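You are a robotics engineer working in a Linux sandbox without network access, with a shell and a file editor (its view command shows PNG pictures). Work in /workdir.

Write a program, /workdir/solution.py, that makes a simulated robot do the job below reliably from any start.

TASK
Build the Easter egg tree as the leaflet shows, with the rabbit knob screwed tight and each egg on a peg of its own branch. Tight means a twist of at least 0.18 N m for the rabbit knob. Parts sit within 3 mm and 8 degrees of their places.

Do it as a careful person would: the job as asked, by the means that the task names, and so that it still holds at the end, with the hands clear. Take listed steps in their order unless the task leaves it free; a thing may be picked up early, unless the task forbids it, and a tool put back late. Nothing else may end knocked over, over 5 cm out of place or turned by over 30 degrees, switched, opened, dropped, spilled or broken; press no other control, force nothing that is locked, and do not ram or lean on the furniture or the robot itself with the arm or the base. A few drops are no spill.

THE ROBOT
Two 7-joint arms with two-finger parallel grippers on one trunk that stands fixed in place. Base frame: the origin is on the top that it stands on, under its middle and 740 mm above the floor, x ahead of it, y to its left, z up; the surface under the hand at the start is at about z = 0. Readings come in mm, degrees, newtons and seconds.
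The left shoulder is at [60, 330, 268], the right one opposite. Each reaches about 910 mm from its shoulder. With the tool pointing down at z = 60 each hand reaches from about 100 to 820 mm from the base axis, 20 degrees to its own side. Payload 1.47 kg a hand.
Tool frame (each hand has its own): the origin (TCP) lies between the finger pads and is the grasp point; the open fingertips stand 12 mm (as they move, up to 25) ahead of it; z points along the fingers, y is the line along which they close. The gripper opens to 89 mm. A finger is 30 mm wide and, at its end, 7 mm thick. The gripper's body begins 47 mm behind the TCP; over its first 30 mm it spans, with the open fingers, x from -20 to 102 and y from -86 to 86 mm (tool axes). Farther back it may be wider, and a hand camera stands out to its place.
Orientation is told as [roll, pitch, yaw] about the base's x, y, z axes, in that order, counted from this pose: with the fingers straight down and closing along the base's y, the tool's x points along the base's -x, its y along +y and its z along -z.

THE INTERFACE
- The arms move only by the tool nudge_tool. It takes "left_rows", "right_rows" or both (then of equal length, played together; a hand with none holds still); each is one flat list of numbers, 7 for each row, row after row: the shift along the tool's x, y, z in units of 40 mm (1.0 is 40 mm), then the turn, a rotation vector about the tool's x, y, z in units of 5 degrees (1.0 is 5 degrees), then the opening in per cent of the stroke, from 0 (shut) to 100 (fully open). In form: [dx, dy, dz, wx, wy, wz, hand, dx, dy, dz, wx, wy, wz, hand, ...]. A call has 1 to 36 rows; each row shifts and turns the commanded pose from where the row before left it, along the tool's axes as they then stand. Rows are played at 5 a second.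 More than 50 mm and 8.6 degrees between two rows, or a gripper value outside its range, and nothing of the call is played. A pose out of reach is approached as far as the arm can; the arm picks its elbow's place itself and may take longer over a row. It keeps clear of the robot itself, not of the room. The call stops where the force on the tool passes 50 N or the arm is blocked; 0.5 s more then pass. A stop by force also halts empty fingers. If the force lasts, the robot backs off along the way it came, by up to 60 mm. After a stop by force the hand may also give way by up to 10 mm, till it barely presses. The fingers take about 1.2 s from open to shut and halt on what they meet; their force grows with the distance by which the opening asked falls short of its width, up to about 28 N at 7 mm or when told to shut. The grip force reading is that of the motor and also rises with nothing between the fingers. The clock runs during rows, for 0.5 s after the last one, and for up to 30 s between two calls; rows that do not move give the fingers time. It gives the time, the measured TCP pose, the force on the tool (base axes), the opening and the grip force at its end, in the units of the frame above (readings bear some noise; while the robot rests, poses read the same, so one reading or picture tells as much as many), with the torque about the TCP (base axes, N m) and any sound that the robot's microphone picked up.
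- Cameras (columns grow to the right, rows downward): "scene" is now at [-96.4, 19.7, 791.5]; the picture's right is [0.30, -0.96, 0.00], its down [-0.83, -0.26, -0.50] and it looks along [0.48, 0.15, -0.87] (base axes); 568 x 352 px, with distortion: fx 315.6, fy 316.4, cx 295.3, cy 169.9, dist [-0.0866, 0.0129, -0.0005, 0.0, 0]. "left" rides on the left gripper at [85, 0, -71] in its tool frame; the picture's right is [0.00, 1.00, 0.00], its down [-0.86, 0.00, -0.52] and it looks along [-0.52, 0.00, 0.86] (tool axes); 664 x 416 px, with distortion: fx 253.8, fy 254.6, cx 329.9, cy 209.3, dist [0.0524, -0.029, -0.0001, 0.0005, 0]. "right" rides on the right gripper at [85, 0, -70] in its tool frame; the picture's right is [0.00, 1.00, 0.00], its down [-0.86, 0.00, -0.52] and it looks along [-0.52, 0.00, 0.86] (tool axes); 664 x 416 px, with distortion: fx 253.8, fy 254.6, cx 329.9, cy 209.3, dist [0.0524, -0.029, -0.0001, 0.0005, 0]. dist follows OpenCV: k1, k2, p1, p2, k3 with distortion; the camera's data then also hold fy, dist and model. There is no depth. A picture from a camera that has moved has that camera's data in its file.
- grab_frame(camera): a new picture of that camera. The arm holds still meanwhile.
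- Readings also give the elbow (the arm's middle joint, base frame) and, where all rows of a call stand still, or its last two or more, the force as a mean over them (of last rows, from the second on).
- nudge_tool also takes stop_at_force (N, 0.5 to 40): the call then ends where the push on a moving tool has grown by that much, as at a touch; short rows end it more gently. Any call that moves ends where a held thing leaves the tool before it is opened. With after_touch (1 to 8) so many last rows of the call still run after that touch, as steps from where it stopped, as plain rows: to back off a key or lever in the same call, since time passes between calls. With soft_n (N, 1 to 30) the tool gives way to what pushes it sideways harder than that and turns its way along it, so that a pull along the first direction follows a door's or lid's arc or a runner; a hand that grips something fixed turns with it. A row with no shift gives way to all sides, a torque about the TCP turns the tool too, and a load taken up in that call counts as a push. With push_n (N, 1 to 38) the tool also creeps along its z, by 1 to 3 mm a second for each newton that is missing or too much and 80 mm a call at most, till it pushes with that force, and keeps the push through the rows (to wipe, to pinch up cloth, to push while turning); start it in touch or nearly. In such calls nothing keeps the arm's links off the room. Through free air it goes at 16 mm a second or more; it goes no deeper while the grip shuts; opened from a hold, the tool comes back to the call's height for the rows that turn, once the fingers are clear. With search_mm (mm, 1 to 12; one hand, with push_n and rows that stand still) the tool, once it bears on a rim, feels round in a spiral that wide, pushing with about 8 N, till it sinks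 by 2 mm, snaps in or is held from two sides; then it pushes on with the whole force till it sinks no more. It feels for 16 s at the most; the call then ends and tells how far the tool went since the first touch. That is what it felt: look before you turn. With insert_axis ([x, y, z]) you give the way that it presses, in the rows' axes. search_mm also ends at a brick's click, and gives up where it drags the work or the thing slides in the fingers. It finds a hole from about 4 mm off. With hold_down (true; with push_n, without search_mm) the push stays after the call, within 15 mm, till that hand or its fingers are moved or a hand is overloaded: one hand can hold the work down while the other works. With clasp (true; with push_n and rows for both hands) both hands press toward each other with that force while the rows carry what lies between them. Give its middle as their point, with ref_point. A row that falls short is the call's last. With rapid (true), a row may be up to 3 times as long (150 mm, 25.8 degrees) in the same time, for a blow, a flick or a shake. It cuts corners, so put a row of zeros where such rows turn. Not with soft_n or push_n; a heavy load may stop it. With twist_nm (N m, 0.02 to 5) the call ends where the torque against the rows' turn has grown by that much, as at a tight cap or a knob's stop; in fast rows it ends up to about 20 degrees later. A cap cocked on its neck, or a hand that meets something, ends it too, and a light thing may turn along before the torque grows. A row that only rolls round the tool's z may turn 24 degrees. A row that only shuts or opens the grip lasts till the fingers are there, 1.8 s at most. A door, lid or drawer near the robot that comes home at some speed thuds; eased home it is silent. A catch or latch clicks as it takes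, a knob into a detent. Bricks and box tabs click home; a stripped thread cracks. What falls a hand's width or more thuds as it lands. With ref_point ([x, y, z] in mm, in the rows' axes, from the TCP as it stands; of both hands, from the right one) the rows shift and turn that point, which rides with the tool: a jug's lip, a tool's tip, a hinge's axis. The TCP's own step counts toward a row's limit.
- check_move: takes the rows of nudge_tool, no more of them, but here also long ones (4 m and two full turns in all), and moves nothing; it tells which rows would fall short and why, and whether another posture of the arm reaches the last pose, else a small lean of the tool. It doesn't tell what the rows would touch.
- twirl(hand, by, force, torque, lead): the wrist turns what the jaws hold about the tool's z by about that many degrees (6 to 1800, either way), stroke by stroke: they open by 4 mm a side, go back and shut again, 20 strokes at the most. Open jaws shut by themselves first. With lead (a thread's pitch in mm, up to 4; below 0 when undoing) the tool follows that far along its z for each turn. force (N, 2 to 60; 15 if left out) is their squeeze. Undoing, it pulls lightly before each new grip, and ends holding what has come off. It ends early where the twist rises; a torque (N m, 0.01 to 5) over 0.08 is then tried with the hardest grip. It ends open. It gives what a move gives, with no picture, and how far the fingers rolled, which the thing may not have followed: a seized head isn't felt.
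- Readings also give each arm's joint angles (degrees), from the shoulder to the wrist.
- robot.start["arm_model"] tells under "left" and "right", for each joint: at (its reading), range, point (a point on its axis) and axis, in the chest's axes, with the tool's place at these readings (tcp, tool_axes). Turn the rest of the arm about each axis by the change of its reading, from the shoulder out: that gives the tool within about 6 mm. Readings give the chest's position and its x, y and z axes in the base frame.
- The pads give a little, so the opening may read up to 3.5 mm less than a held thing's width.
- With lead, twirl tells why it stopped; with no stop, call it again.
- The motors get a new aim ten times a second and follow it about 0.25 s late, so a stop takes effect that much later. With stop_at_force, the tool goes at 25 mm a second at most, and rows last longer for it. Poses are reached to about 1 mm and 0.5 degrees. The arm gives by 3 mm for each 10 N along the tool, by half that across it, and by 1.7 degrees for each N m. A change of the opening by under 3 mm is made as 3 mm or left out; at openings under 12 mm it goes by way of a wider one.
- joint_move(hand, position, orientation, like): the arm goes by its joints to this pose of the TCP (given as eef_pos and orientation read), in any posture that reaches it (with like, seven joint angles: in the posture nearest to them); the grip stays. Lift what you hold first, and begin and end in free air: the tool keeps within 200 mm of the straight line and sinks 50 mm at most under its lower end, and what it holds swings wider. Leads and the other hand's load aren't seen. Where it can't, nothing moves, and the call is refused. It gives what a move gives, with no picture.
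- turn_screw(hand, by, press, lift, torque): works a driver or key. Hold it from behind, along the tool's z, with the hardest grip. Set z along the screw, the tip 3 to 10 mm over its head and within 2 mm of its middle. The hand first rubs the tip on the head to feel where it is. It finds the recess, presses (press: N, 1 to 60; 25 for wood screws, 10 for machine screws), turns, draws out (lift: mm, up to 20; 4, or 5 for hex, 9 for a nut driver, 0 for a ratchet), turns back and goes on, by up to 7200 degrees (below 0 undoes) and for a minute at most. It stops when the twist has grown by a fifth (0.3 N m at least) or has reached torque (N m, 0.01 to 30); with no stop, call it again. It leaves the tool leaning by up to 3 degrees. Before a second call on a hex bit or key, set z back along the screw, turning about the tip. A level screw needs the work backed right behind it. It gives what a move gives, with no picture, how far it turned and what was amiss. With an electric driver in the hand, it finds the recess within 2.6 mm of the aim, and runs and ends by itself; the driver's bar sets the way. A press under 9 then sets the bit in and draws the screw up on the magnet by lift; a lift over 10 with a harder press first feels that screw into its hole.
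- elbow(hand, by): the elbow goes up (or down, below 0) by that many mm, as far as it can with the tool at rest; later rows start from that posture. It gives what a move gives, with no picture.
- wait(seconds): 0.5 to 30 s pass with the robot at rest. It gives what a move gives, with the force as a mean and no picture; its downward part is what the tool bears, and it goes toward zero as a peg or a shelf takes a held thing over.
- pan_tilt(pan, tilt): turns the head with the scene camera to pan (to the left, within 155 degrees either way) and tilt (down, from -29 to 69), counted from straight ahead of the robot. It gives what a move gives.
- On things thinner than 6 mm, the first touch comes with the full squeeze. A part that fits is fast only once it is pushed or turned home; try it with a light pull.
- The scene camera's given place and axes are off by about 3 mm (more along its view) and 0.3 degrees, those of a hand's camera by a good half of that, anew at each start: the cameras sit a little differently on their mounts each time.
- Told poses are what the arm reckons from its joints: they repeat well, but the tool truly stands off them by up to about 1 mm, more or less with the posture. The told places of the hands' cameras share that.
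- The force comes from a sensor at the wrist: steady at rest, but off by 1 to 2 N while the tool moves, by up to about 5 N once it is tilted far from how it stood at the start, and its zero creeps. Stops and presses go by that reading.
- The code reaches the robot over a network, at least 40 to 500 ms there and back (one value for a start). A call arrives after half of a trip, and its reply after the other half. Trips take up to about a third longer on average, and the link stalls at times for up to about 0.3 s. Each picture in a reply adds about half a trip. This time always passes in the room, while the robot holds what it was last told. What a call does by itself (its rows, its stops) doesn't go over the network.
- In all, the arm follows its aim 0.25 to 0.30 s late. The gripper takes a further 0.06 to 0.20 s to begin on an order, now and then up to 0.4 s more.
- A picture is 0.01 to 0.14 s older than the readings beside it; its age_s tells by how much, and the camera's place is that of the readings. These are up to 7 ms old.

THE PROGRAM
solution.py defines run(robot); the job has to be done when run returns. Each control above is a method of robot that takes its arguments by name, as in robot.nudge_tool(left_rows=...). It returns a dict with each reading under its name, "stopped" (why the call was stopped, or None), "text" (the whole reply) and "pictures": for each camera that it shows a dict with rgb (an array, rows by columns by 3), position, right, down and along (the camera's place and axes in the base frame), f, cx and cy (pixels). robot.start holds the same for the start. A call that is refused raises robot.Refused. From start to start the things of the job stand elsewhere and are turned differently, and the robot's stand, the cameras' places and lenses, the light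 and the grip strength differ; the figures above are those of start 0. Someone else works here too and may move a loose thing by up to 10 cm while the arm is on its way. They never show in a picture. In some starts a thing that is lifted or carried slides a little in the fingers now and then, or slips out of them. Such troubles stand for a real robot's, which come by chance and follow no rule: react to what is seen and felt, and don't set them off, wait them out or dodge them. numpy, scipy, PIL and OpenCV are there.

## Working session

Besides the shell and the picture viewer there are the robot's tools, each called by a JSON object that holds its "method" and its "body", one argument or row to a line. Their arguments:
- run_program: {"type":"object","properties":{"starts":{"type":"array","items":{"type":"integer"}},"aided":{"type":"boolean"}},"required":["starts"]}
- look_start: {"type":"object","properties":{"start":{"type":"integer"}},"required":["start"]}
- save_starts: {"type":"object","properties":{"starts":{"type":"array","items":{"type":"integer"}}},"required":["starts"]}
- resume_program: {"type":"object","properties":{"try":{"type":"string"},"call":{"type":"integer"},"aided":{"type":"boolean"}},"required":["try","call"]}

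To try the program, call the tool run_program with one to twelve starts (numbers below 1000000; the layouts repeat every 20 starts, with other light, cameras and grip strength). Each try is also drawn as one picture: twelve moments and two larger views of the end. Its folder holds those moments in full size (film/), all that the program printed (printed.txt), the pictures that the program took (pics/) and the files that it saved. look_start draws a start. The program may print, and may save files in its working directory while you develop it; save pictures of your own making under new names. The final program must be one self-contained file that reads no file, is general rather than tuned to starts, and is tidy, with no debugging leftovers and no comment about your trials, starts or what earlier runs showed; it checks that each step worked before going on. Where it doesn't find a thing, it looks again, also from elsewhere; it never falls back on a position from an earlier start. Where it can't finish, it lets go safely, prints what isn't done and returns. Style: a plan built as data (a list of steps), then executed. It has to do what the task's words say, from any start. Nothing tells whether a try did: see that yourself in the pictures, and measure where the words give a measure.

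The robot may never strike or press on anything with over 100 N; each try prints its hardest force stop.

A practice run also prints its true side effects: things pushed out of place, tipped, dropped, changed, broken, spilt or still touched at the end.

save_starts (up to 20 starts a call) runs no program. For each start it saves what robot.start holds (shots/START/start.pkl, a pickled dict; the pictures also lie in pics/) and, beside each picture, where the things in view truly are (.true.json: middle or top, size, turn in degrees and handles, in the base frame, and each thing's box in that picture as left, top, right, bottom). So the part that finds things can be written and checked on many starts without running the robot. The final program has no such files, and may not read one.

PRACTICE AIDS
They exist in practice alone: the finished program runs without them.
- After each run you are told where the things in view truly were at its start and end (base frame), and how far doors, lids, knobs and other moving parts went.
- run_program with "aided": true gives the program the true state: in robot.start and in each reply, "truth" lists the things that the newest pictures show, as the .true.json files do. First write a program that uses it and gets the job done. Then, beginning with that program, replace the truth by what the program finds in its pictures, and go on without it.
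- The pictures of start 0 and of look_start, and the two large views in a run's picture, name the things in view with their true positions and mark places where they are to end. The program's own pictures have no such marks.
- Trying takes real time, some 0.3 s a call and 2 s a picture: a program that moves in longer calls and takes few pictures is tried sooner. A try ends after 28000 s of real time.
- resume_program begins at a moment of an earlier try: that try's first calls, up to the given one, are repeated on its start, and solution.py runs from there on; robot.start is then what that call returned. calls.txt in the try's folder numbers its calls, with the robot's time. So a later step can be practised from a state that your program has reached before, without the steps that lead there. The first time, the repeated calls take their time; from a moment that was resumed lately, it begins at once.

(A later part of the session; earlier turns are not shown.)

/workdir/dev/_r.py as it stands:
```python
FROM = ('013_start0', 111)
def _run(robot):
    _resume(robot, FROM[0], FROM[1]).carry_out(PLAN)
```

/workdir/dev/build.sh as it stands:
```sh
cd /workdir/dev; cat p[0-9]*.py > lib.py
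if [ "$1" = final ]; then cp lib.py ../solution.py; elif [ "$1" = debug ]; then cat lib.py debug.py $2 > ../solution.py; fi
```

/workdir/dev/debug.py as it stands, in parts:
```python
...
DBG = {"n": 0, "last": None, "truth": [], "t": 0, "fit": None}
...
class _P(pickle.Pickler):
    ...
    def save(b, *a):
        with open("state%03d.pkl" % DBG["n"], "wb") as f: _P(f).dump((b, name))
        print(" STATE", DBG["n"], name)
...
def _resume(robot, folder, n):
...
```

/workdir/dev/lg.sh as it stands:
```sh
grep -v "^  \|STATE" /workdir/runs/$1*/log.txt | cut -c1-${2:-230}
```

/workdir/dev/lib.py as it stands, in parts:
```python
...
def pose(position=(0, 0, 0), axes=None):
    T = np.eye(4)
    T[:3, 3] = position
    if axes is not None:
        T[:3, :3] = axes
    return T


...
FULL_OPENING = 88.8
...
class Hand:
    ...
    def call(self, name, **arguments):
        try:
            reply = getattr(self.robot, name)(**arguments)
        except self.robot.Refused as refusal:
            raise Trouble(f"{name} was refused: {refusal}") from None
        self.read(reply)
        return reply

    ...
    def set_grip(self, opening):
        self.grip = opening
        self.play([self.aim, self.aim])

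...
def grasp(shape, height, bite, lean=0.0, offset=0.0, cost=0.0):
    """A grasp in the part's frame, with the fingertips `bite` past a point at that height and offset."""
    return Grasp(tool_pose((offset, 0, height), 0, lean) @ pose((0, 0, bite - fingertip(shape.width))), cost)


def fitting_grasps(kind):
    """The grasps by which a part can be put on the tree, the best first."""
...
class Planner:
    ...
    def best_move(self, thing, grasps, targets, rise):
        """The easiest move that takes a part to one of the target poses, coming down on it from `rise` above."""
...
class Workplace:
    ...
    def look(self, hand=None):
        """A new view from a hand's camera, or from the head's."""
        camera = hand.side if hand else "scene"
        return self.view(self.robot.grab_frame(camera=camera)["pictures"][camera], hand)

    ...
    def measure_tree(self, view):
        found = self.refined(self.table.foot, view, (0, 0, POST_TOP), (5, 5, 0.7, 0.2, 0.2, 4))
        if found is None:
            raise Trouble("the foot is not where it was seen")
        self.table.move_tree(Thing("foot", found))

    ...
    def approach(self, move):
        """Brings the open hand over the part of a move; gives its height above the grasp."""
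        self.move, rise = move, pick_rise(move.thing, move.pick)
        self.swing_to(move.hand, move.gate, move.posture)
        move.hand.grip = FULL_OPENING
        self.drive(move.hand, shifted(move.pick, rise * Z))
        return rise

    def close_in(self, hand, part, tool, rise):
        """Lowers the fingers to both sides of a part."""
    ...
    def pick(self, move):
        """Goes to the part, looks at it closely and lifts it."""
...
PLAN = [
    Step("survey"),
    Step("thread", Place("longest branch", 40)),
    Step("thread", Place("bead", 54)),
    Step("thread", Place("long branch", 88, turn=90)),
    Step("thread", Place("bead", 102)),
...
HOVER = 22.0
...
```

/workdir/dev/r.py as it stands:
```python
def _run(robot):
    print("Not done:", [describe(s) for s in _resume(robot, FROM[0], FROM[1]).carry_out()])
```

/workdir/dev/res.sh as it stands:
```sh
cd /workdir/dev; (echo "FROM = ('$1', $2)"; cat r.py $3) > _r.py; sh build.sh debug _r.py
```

View /workdir/runs/015_start3/film.png

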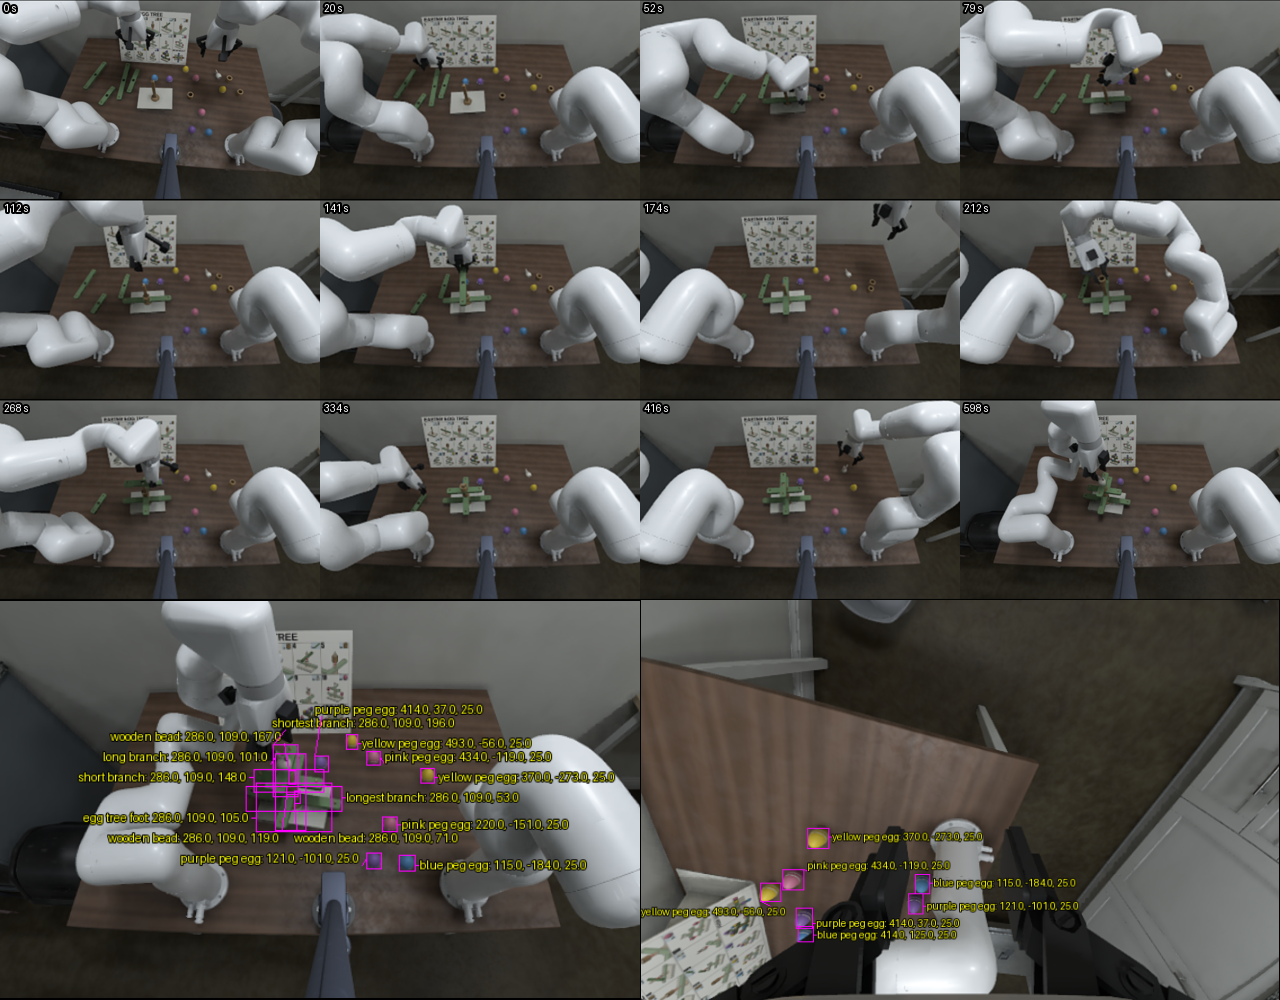

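```bash
cd /workdir/dev; grep -A40 "#174 picture" ../runs/015_start3/log.txt | grep -v "lag" | cut -c1-330 ; sed -n '/#186/,/#197/p' ../runs/015_start3/log.txt | cut -c1-330;  sh lg.sh 015_start3 250 | head -32; sh lg.sh 015_start2 250
```

```text
  #174 picture right
 R #174 foot s=0.99 n=67 k=2 moved [-2.8 -0.1] 0.2 err [-0.2  0.9] -0.5
 L #174 load s=0.60 n=63 k=245 moved [ 0.6 -0.1  0.4 -0.  -0.3 -0. ] err [ 0.5  0.9 -0.2] tilt 1 vs 1.1
  #175 t=436 nudge r n=2  p=[283.1, 106.5, 258.6] o=[-0.1, 0.4, -176.3] F=[-0.1, -0.4, -0.7] M=[0.09, -0.01, 0.0] w=31.6 q=[30, 3, 34, 109, -2, 68, 61] 
  #176 t=437 nudge r n=5 {'stop_at_force': 4} p=[284.1, 107.4, 245.3] o=[-0.2, 0.4, -176.8] F=[0.3, -0.5, -0.7] M=[0.1, 0.04, 0.01] w=31.6 q=[30, 4, 34, 110, -3, 66, 62] 
  #177 t=440 nudge r n=16 {'stop_at_force': 3.0} p=[284.1, 106.6, 237.2] o=[-0.1, 0.9, -176.8] F=[-0.7, -0.7, -0.6] M=[0.04, 0.01, 0.01] w=31.6 q=[30, 4, 34, 112, -3, 65, 62] stopped in row 9 (right hand): TOUCH
  #178 t=442 nudge r n=3  p=[283.0, 106.5, 241.8] o=[-0.2, 0.4, -176.8] F=[0.1, -0.1, -0.7] M=[0.05, 0.02, 0.0] w=31.6 q=[30, 4, 34, 111, -3, 66, 62] 
  #179 t=444 nudge r n=14 {'stop_at_force': 3.0} p=[283.5, 106.3, 236.6] o=[-0.1, 0.4, -176.8] F=[0.1, -1.2, -0.7] M=[0.04, -0.01, 0.0] w=31.6 q=[30, 4, 34, 112, -3, 65, 62] stopped in row 7 (right hand): TOUCH
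  #180 t=445 nudge r n=3  p=[283.3, 105.3, 240.5] o=[-0.2, 0.4, -176.8] F=[0.3, 0.2, -0.7] M=[0.0, 0.05, 0.01] w=31.6 q=[30, 4, 34, 111, -2, 65, 62] 
  #181 t=448 nudge r n=14 {'stop_at_force': 3.0} p=[283.7, 105.4, 233.4] o=[-0.1, 0.9, -176.4] F=[0.6, -0.1, 0.1] M=[0.11, 0.03, -0.02] w=31.6 q=[30, 4, 34, 112, -3, 64, 62] stopped in row 10 (right hand): TOUCH
 D #181 True [ 0.2 -0.3  9.3][-1.  -0.1  0.1] [-0.4 -0.6  8.7][-0.1 -1.1  0. ] [-0.2 -1.5  5.5][ 0.3 -0.3  0.8]
  #182 t=502 twirl r n=0 {'by': 720, 'force': 20, 'torque': 0.26, 'lead': 1.0} p=[284.5, 105.3, 230.4] o=[1.0, 0.6, -176.5] F=[0.2, -0.4, -0.4] M=[0.09, 0.05, 0.0] w=47.3 q=[34, 5, 31, 111, -4, 65, 62] fingers rolled: 720.0 | strokes: 6
* #182 fingers rolled: 720.0 | strokes: 6
  #183 t=503 nudge r n=2  p=[284.5, 105.3, 230.4] o=[1.0, 0.6, -176.5] F=[0.2, -0.4, -0.4] M=[0.09, 0.04, 0.0] w=47.3 q=[34, 5, 31, 111, -4, 65, 62] 
  #184 t=505 nudge r n=4  p=[284.7, 105.0, 278.7] o=[0.7, 0.4, -176.5] F=[0.0, -0.6, -0.5] M=[0.11, 0.02, 0.0] w=47.3 q=[33, 3, 30, 105, -2, 72, 61] 
  #185 picture right
 C #185 rabbit knob s=0.90 n=59 k=1 colour 0.99 contrast 0.92 share 1.00 dz 3.2
Done: screw on rabbit knob
 STATE 185 tighten
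 PICK #185 t=505 rabbit knob [284. 107. 212.] left c=0.2 off=0 lean=-0 roll=48>48 J3=0 to [284. 107. 228.]
  #186 t=508 nudge r n=6  p=[285.3, 104.6, 360.3] o=[-0.1, -0.4, -176.5] F=[-0.1, -0.4, -0.3] M=[0.08, 0.0, 0.0] w=47.3 q=[33, 3, 30, 92, -1, 85, 60] 
  #187 t=511 joint r n=0  p=[137.1, -619.7, 390.1] o=[-0.1, 0.0, 104.9] F=[0.2, -0.3, -0.7] M=[0.08, 0.05, 0.0] w=47.3 q=[-72, -33, -2, 120, -1, 93, 1] 
  #188 t=514 joint l n=0  p=[283.9, 106.5, 360.0] o=[0.0, 0.2, -176.4] F=[0.4, 0.0, 0.0] M=[0.01, 0.05, 0.0] w=42.9 q=[43, -31, 1, 124, 1, 87, 48] 
  #189 t=517 nudge l n=5  p=[283.9, 107.0, 319.6] o=[0.1, -0.1, -176.4] F=[-0.1, 0.0, 0.3] M=[0.0, 0.0, -0.01] w=88.7 q=[43, -32, 2, 131, 1, 81, 48] 
  #190 picture left
 R #190 foot s=0.94 n=52 k=2 moved [ 3.5 -0.3] -0.6 err [3.4 1.6] -1.1
 C #190 rabbit knob s=0.89 n=47 k=2 colour 0.90 contrast 0.84 share 1.00 dz 4.8
  #191 t=520 nudge l n=4  p=[287.2, 107.1, 304.5] o=[0.0, -0.4, -176.4] F=[0.3, 0.0, 0.1] M=[0.0, 0.04, 0.0] w=47.6 q=[42, -31, 2, 133, 1, 78, 47] 
  #192 t=524 nudge l n=16 {'stop_at_force': 5} p=[287.5, 106.6, 232.4] o=[0.0, 0.0, -176.4] F=[0.3, 0.1, 0.0] M=[-0.02, 0.03, 0.01] w=47.6 q=[42, -30, 2, 144, 1, 66, 47] 
  #186 t=508 nudge r n=6  p=[285.3, 104.6, 360.3] o=[-0.1, -0.4, -176.5] F=[-0.1, -0.4, -0.3] M=[0.08, 0.0, 0.0] w=47.3 q=[33, 3, 30, 92, -1, 85, 60] 
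      lag [ 0.6 -0.4  0.3] [0.08 0.41 0.  ]
  #187 t=511 joint r n=0  p=[137.1, -619.7, 390.1] o=[-0.1, 0.0, 104.9] F=[0.2, -0.3, -0.7] M=[0.08, 0.05, 0.0] w=47.3 q=[-72, -33, -2, 120, -1, 93, 1] 
  #188 t=514 joint l n=0  p=[283.9, 106.5, 360.0] o=[0.0, 0.2, -176.4] F=[0.4, 0.0, 0.0] M=[0.01, 0.05, 0.0] w=42.9 q=[43, -31, 1, 124, 1, 87, 48] 
  #189 t=517 nudge l n=5  p=[283.9, 107.0, 319.6] o=[0.1, -0.1, -176.4] F=[-0.1, 0.0, 0.3] M=[0.0, 0.0, -0.01] w=88.7 q=[43, -32, 2, 131, 1, 81, 48] 
      lag [0.08 0.09 0.08] [-0.11  0.09  0.08]
  #190 picture left
 R #190 foot s=0.94 n=52 k=2 moved [ 3.5 -0.3] -0.6 err [3.4 1.6] -1.1
 C #190 rabbit knob s=0.89 n=47 k=2 colour 0.90 contrast 0.84 share 1.00 dz 4.8
  #191 t=520 nudge l n=4  p=[287.2, 107.1, 304.5] o=[0.0, -0.4, -176.4] F=[0.3, 0.0, 0.1] M=[0.0, 0.04, 0.0] w=47.6 q=[42, -31, 2, 133, 1, 78, 47] 
      lag [-0.15  0.53  0.22] [-0.02  0.4   0.08]
  #192 t=524 nudge l n=16 {'stop_at_force': 5} p=[287.5, 106.6, 232.4] o=[0.0, 0.0, -176.4] F=[0.3, 0.1, 0.0] M=[-0.02, 0.03, 0.01] w=47.6 q=[42, -30, 2, 144, 1, 66, 47] 
      lag [-0.    0.57  0.12] [-0.03  0.4   0.16]
  #193 t=592 twirl l n=0 {'by': 1800, 'force': 20, 'torque': 0.26, 'lead': 1.0} p=[285.8, 109.1, 229.7] o=[-0.1, -0.2, -87.6] F=[0.3, 0.1, 0.2] M=[-0.02, 0.04, 0.0] w=47.3 q=[124, -69, -55, 140, -50, 94, -175] fingers rolled: 1170.0 | strokes: 7
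* #193 fingers rolled: 1170.0 | strokes: 7
  #194 t=595 nudge l n=16  p=[284.4, 108.8, 323.3] o=[0.0, -0.3, -120.4] F=[0.3, 0.2, 0.1] M=[-0.03, 0.04, 0.0] w=47.3 q=[175, -101, -28, 119, -60, 148, -175] left hand out of reach, approached as far as the arm can: row 8 (row 8: joint 1, 7 at its end (1 is at the shoulder); short by 2.0 mm and 4.0 degrees)
* #194 left hand out of reach, approached as far as the arm can: row 8 (row 8: joint 1, 7 at its end (1 is at the shoulder); short by 2.0 mm and 4.0 degrees)
      lag [-2.95  2.23 -0.98] [-0.16  0.27 56.08]
  #195 picture left
 R #195 foot s=0.71 n=65 k=3 moved [-0.6  4.7] -12.1 err [0.8 2.3] -0.2
 C #195 rabbit knob s=0.84 n=45 k=1 colour 0.98 contrast 0.94 share 1.00 dz 0.4
  #196 t=597 nudge l n=4  p=[280.1, 111.1, 299.3] o=[0.0, -0.2, -120.3] F=[0.3, 0.3, -0.2] M=[-0.06, 0.04, 0.0] w=47.3 q=[174, -105, -29, 124, -61, 148, -175] 
      lag [-6.68 -0.21 -0.66] [-0.11  0.18 56.18]
Setback in step 'tighten rabbit knob': the left hand did not arrive: out of reach
 STATE 196 recover
  #197 picture left
Done: survey
 PICK #5 t=14 longest branch [387. 312.   7.] left c=6.6 off=76 lean=-0 roll=2>-33 J3=0 to [285.  29.  67.]
 R #14 foot s=1.00 n=104 k=1 moved [ 2.5 -0.7] -0.3 err [ 0.8 -2.2] -0.5
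 L #14 load s=0.89 n=175 k=1 moved [-1.   0.2  0.5 -0.   0.4 -0.1] err [1.1 0.8 0.1] tilt 0 vs 0.6
 D #18 True [-1.1 -0.1 -0.2]free
 C #21 longest branch s=0.74 n=136 k=3 colour 0.70 contrast 0.70 share 0.95 dz 1.8
Done: thread longest branch
 PICK #21 t=56 bead [314. -88.  17.] left c=5.0 off=11 lean=41 roll=-60>-55 J3=0 to [281.  93.  87.]
 R #31 foot s=0.80 n=158 k=1 moved [-0.6  0. ] -0.1 err [ 0.3 -2.2] -0.6
 L #31 load s=0.81 n=100 k=12 moved [ 0.1 -0.1  0.8 -0.1  4.2  0. ] err [-0.5  1.2 -0.7] tilt 0 vs 4.3
 D #40 True [ -0.3   0.1 117. ][ 0.4  0.2 -0.4] [  0.2   0.3 116.8][ 1.8  0.5 -0.4] [  0.3   0.6 113.1][0.2 0.1 0.1] [-2.4  0.1 -0.1]free
 C #43 bead none colour 0.00 contrast 0.00 share 0.00 dz 0.0
Done: thread bead
 PICK #43 t=108 long branch [417. 502.   7.] left c=7.3 off=76 lean=-0 roll=-38>40 J3=0 to [358. 108. 115.]
 R #53 foot s=0.99 n=106 k=1 moved [3.  2.9] 0.0 err [2.3 0.7] -0.6
 L #53 load s=0.85 n=142 k=1 moved [-1.3  0.2  0.9  0.   0.6 -0.2] err [ 1.5  0.5 -0.3] tilt 0 vs 0.5
 D #58 True [ -0.2  -1.  104.3][-1.2  0.2 -0.1] [-0.5 -0.2  0.1]free
 C #61 long branch s=0.93 n=129 k=1 colour 0.90 contrast 0.75 share 0.95 dz -0.6
Done: thread long branch
 PICK #61 t=155 bead [ 446. -319.   17.] right c=5.4 off=11 lean=41 roll=-60>-58 J3=-0 to [296. 107. 135.]
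Setback in step 'thread bead': the bead is not where it was seen
 C #67 bead none colour 0.19 contrast 0.01 share 0.75 dz 0.0
 PICK #73 t=183 bead [ 358. -369.   17.] right c=5.8 off=11 lean=41 roll=-22>-29 J3=-0 to [294. 113. 135.]
 R #83 foot s=0.81 n=134 k=1 moved [-2.6 -0.7] 0.1 err [-1.2  0.1] -0.5
 L #83 load s=0.93 n=81 k=5 moved [-0.8  0.   0.5 -0.1 -1.4  0.1] err [1.  0.6 0.1] tilt 0 vs 1.5
 D #87 True [ 0.8 -0.3  0.2]free
 C #90 bead s=0.96 n=51 k=1 colour 1.00 contrast 1.00 share 0.58 dz -0.0
Done: thread bead
 PICK #90 t=225 short branch [395. 254.   7.] left c=5.2 off=42 lean=-0 roll=4>-37 J3=0 to [285.  64. 163.]
 R #101 foot s=0.99 n=93 k=1 moved [ 1.7 -2.1] 0.1 err [ 0.5 -2.1] -0.3
 L #101 load s=0.83 n=173 k=1 moved [-1.6 -0.1  0.4  0.1  0.3  0.1] err [ 0.9  0.8 -0.2] tilt 0 vs 0.5
 D #108 True [ 0.  -0.  56.5][-0.6 -0.2  0.9] [ 0.6  0.3 56.7][-0.4 -0.3  0.7] [-1.7  0.1 -0.4]free
Done: survey
 PICK #7 t=16 longest branch [279. 267.   7.] right c=7.1 off=76 lean=-0 roll=-66>33 J3=-0 to [328.  86.  67.]
 R #17 foot s=1.00 n=100 k=1 moved [0.9 0.3] 0.4 err [-0.1  0.4] 0.2
 L #17 load s=0.81 n=159 k=1 moved [ 0.7  0.  -0.4  0.   0.1  0.2] err [ 0.2 -0.1  0.9] tilt 0 vs 0.1
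 D #21 True [-0.1  0.4  0.1]free
 C #24 longest branch s=0.76 n=136 k=3 colour 0.81 contrast 0.81 share 0.95 dz 2.6
Done: thread longest branch
 PICK #24 t=61 bead [185.  75.  17.] right c=5.1 off=11 lean=41 roll=-13>23 J3=-0 to [332.  21.  87.]
 R #34 foot s=0.80 n=154 k=3 moved [-0.  -0.6] -0.2 err [-0.1  0.8] 0.0
 L #34 load s=0.89 n=79 k=1 moved [ 0.4 -0.  -1.1  0.  -1.5 -0. ] err [0.4 0.2 0.6] tilt 1 vs 1.7
 D #38 True [0.4 0.7 0.9][0.1 0.  1. ]
 C #41 bead none colour 0.75 contrast 0.75 share 0.24 dz 0.0
Done: thread bead
 PICK #41 t=102 long branch [434. 424.   7.] left c=7.2 off=76 lean=-0 roll=-15>43 J3=0 to [405.  10. 115.]
 R #52 foot s=0.99 n=95 k=1 moved [-1.1  0.2] -0.1 err [-1.3  1. ] -0.1
 L #52 load s=0.88 n=137 k=1 moved [ 0.4 -0.4  0.2 -0.  -0.1  0.2] err [-0.7  0.  -0.3] tilt 0 vs 0.5
 D #56 True [ 1.   0.2 -1. ]free
 C #59 long branch s=0.90 n=132 k=1 colour 0.85 contrast 0.73 share 0.95 dz -0.0
Done: thread long branch
 PICK #59 t=146 bead [ 267. -393.   17.] right c=5.3 off=11 lean=41 roll=-41>-51 J3=-0 to [339.  10. 135.]
 R #70 foot s=0.92 n=154 k=1 moved [ 0.1 -0.4] 0.3 err [-1.2  0.6] 0.2
 L #70 load s=0.86 n=80 k=1 moved [ 0.6  0.  -1.  -0.1 -0.8  0.1] err [-0.4 -0.1  0.7] tilt 0 vs 0.7
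 D #74 True [0.1 0.8 0.7]free
 C #77 bead s=1.00 n=55 k=1 colour 1.00 contrast 0.91 share 0.60 dz 0.9
Done: thread bead
 PICK #77 t=188 short branch [312. 163.   7.] right c=5.7 off=42 lean=-0 roll=123>35 J3=0 to [328.  52. 163.]
 R #87 foot s=0.88 n=94 k=1 moved [0.6 0.5] -0.1 err [0.4 1.1] 0.2
 L #87 load s=0.73 n=161 k=245 moved [ 0.6 -0.1 -0.5 -0.1 -0.  -0.1] err [ 0.6 -0.   0.6] tilt 0 vs 0.2
 D #90 True [-0.1  0.4  0.1]free
 C #93 short branch s=0.80 n=150 k=3 colour 0.98 contrast 0.78 share 1.00 dz 1.1
Done: thread short branch
Setback in step 'thread bead': no hand can take the bead to its place
Setback in step 'thread bead': no hand can take the bead to its place
Setback in step 'thread bead': no hand can take the bead to its place
 PICK #101 t=270 bead [-64. 631.  16.] left c=6.9 off=-18 lean=-55 roll=-105>-97 J3=0 to [ 272. -205.   30.]
Setback in step 'thread bead': the bead is not where it was seen
 C #105 bead none colour 0.00 contrast 0.00 share 0.00 dz 0.0
Setback in step 'thread bead': no hand can take the bead to its place
Setback in step 'thread bead': no hand can take the bead to its place
Setback in step 'thread bead': no hand can take the bead to its place
Setback in step 'thread bead': no hand can take the bead to its place
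Setback in step 'thread bead': no hand can take the bead to its place
Not done: thread bead; thread shortest branch; screw on rabbit knob; tighten rabbit knob; peg pink egg; peg pink egg; peg blue egg; peg blue egg; peg yellow egg; peg yellow egg; peg purple egg; peg purple egg; inspect
```

```bash
cd /workdir/dev; cat > m.py <<'E'
import sys,glob
from PIL import Image
run=glob.glob('/workdir/runs/'+sys.argv[1]+'*')[0];ims=[]
for a in sys.argv[2:]:
    im=Image.open(glob.glob(f'{run}/d{a}*')[0]);w,h=im.size
    ims.append(im.crop((w//2-330,h//2-330,w//2+330,h//2+330)))
n=min(3,len(ims));S=Image.new('RGB',(660*n,660*((len(ims)+n-1)//n)))
for k,im in enumerate(ims): S.paste(im,(660*(k%n),660*(k//n)))
S.save('/workdir/pics/z.png')
E
python3 m.py 015_start3 160_load 174_load 031_load 185_in 195_in 043_in
cat > e6.py <<'E'
def _roll(hand, degrees, step, pre=(), **o):
    n = math.ceil(abs(degrees) / step); g = 100 * hand.grip / FULL_OPENING
    rows = [0, 0, 0, 0, 0, 0, g] + [0, 0, 0, 0, 0, degrees / n / 5, g] * n
    r = hand.call("nudge_tool", **{hand.side + "_rows": rows}, **o); hand.aim = hand.tool
    return r
def _run(robot):
    b = _resume(robot, FROM[0], FROM[1]); place = PLAN[8].place
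    knob = b.table.built[place]
    move = b.planner.best_move(knob, fitting_grasps(knob.kind), [knob.pose], HOVER)
    hand, rise = move.hand, b.approach(move)
    view = b.look(hand); b.measure_tree(view)
    tool = pose(knob.pose[:3, 3] + 3 * Z, move.pick[:3, :3] @ move.grasp[:3, :3].T) @ move.grasp
    b.close_in(hand, knob, tool, rise)
    for k in range(12):
        hand.set_grip(0)
        r = _roll(hand, 180, 15, push_n=6, twist_nm=0.08)
        if r["stopped"]: break
        hand.set_grip(42)
        _roll(hand, -180, 23)
        if k % 3 == 2: b.look(hand); print("*", _truth("foot"))
    b.look(hand); print("*", _truth("foot"))
    for k in range(16):
        r = _roll(hand, 4, 2, push_n=12)
        print("* M", r[hand.side + "_moment"], r[hand.side + "_orientation"], r[hand.side + "_force"])
        if k % 2: b.look(hand); print("*", _truth("foot|shortest"))
def _truth(word):
    return [(t["name"], t["centre"], t["yaw"], t["tilt"]) for t in DBG["truth"] or [] if any(w in t["name"] for w in word.split("|"))]
E
sh res.sh 015_start3 185 e6.py
```

```text
(no output)
```

View /workdir/pics/z.png

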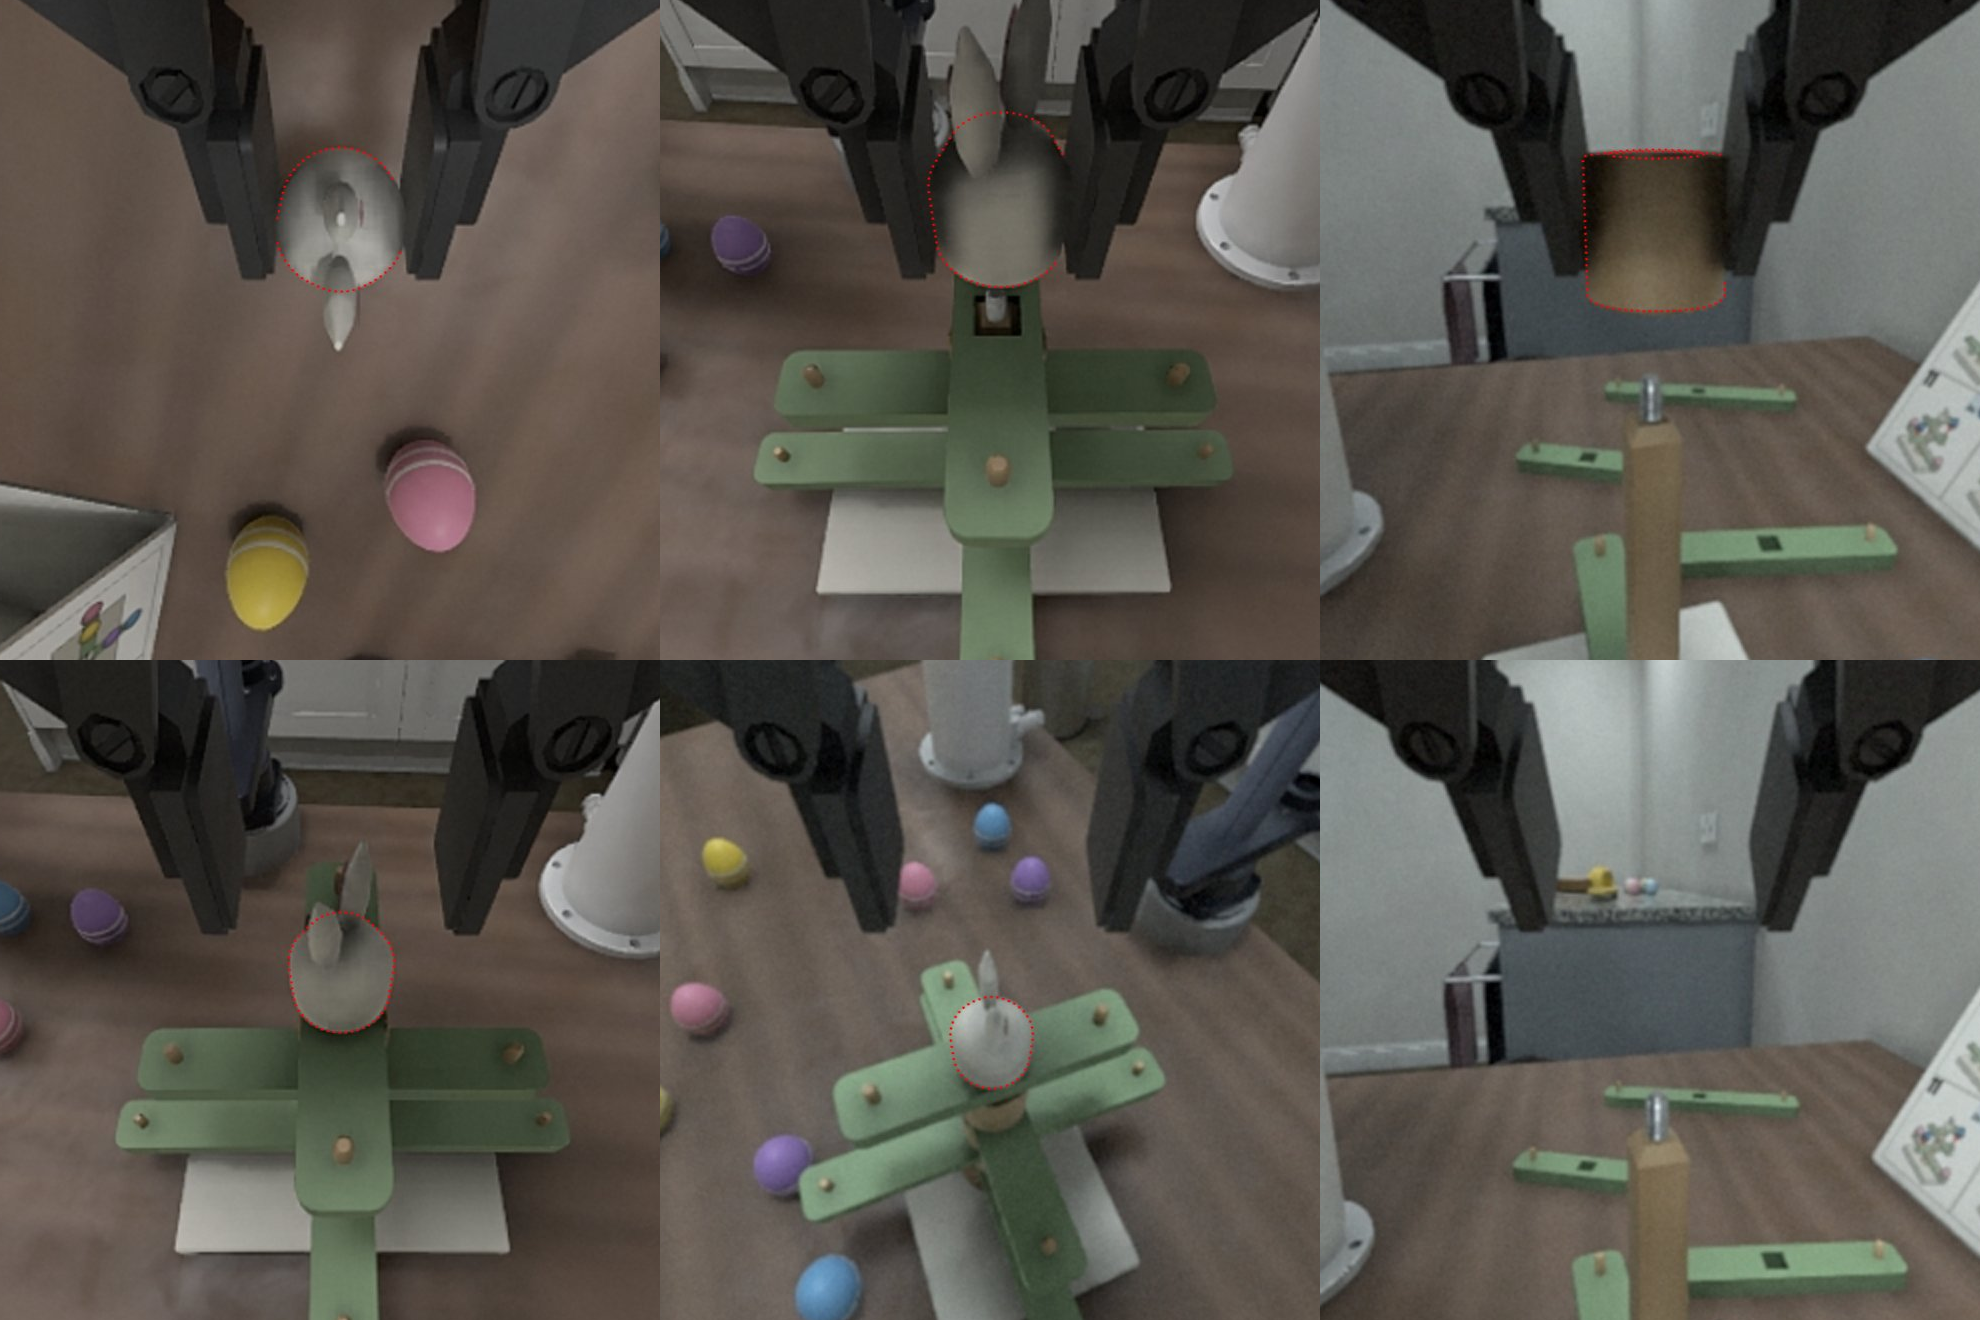

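{"method": "resume_program", "body": {
  "try": "015_start3",
  "call": 185,
  "aided": true
}}

```text
start 3: the program ran to its end; ended at 593 s after 47 calls; force stops 0; side effects: tree branch is still touched; tree rabbit is still touched; picture: runs/016_start3/film.png
truly, at the start (base frame, mm): egg tree foot middle [282.0, 106.0, 105.0], turned 94.0 degrees; longest branch middle [389.0, 312.0, 13.0], turned 0.0 degrees; wooden bead middle [315.0, -87.0, 17.0], turned -93.0 degrees; pink peg egg middle [220.0, -151.0, 25.0], turned -4.0 degrees; pink peg egg middle [434.0, -119.0, 25.0], turned -157.0 degrees; long branch middle [415.0, 502.0, 13.0], turned 161.0 degrees; wooden bead middle [448.0, -318.0, 17.0], turned 115.0 degrees; blue peg egg middle [115.0, -184.0, 25.0], turned 121.0 degrees; blue peg egg middle [414.0, 125.0, 25.0], turned 175.0 degrees; short branch middle [393.0, 253.0, 13.0], turned -8.0 degrees; wooden bead middle [359.0, -371.0, 17.0], turned 47.0 degrees; yellow peg egg middle [370.0, -273.0, 25.0], turned 175.0 degrees; yellow peg egg middle [493.0, -56.0, 25.0], turned 88.0 degrees; shortest branch middle [279.0, 387.0, 13.0], turned -23.0 degrees; purple peg egg middle [414.0, 37.0, 25.0], turned 126.0 degrees; purple peg egg middle [121.0, -101.0, 25.0], turned -152.0 degrees
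truly, at the end (base frame, mm): egg tree foot middle [291.0, 105.0, 105.0], turned 86.0 degrees; longest branch middle [291.0, 105.0, 53.0], turned -95.0 degrees; wooden bead middle [291.0, 105.0, 71.0], turned -82.0 degrees; pink peg egg middle [220.0, -151.0, 25.0], turned -4.0 degrees; pink peg egg middle [434.0, -119.0, 25.0], turned -157.0 degrees; long branch middle [292.0, 105.0, 100.0], turned 173.0 degrees; wooden bead middle [291.0, 106.0, 167.0], turned -166.0 degrees; blue peg egg middle [115.0, -184.0, 25.0], turned 121.0 degrees; blue peg egg middle [414.0, 125.0, 25.0], turned 175.0 degrees; short branch middle [291.0, 105.0, 148.0], turned -97.0 degrees; wooden bead middle [291.0, 105.0, 119.0], turned 95.0 degrees; yellow peg egg middle [370.0, -273.0, 25.0], turned 175.0 degrees; yellow peg egg middle [493.0, -56.0, 25.0], turned 88.0 degrees; shortest branch middle [291.0, 105.0, 196.0], turned -9.0 degrees; purple peg egg middle [414.0, 37.0, 25.0], turned 126.0 degrees; purple peg egg middle [121.0, -101.0, 25.0], turned -152.0 degrees

0 steps done; t=592 cpu=1
```

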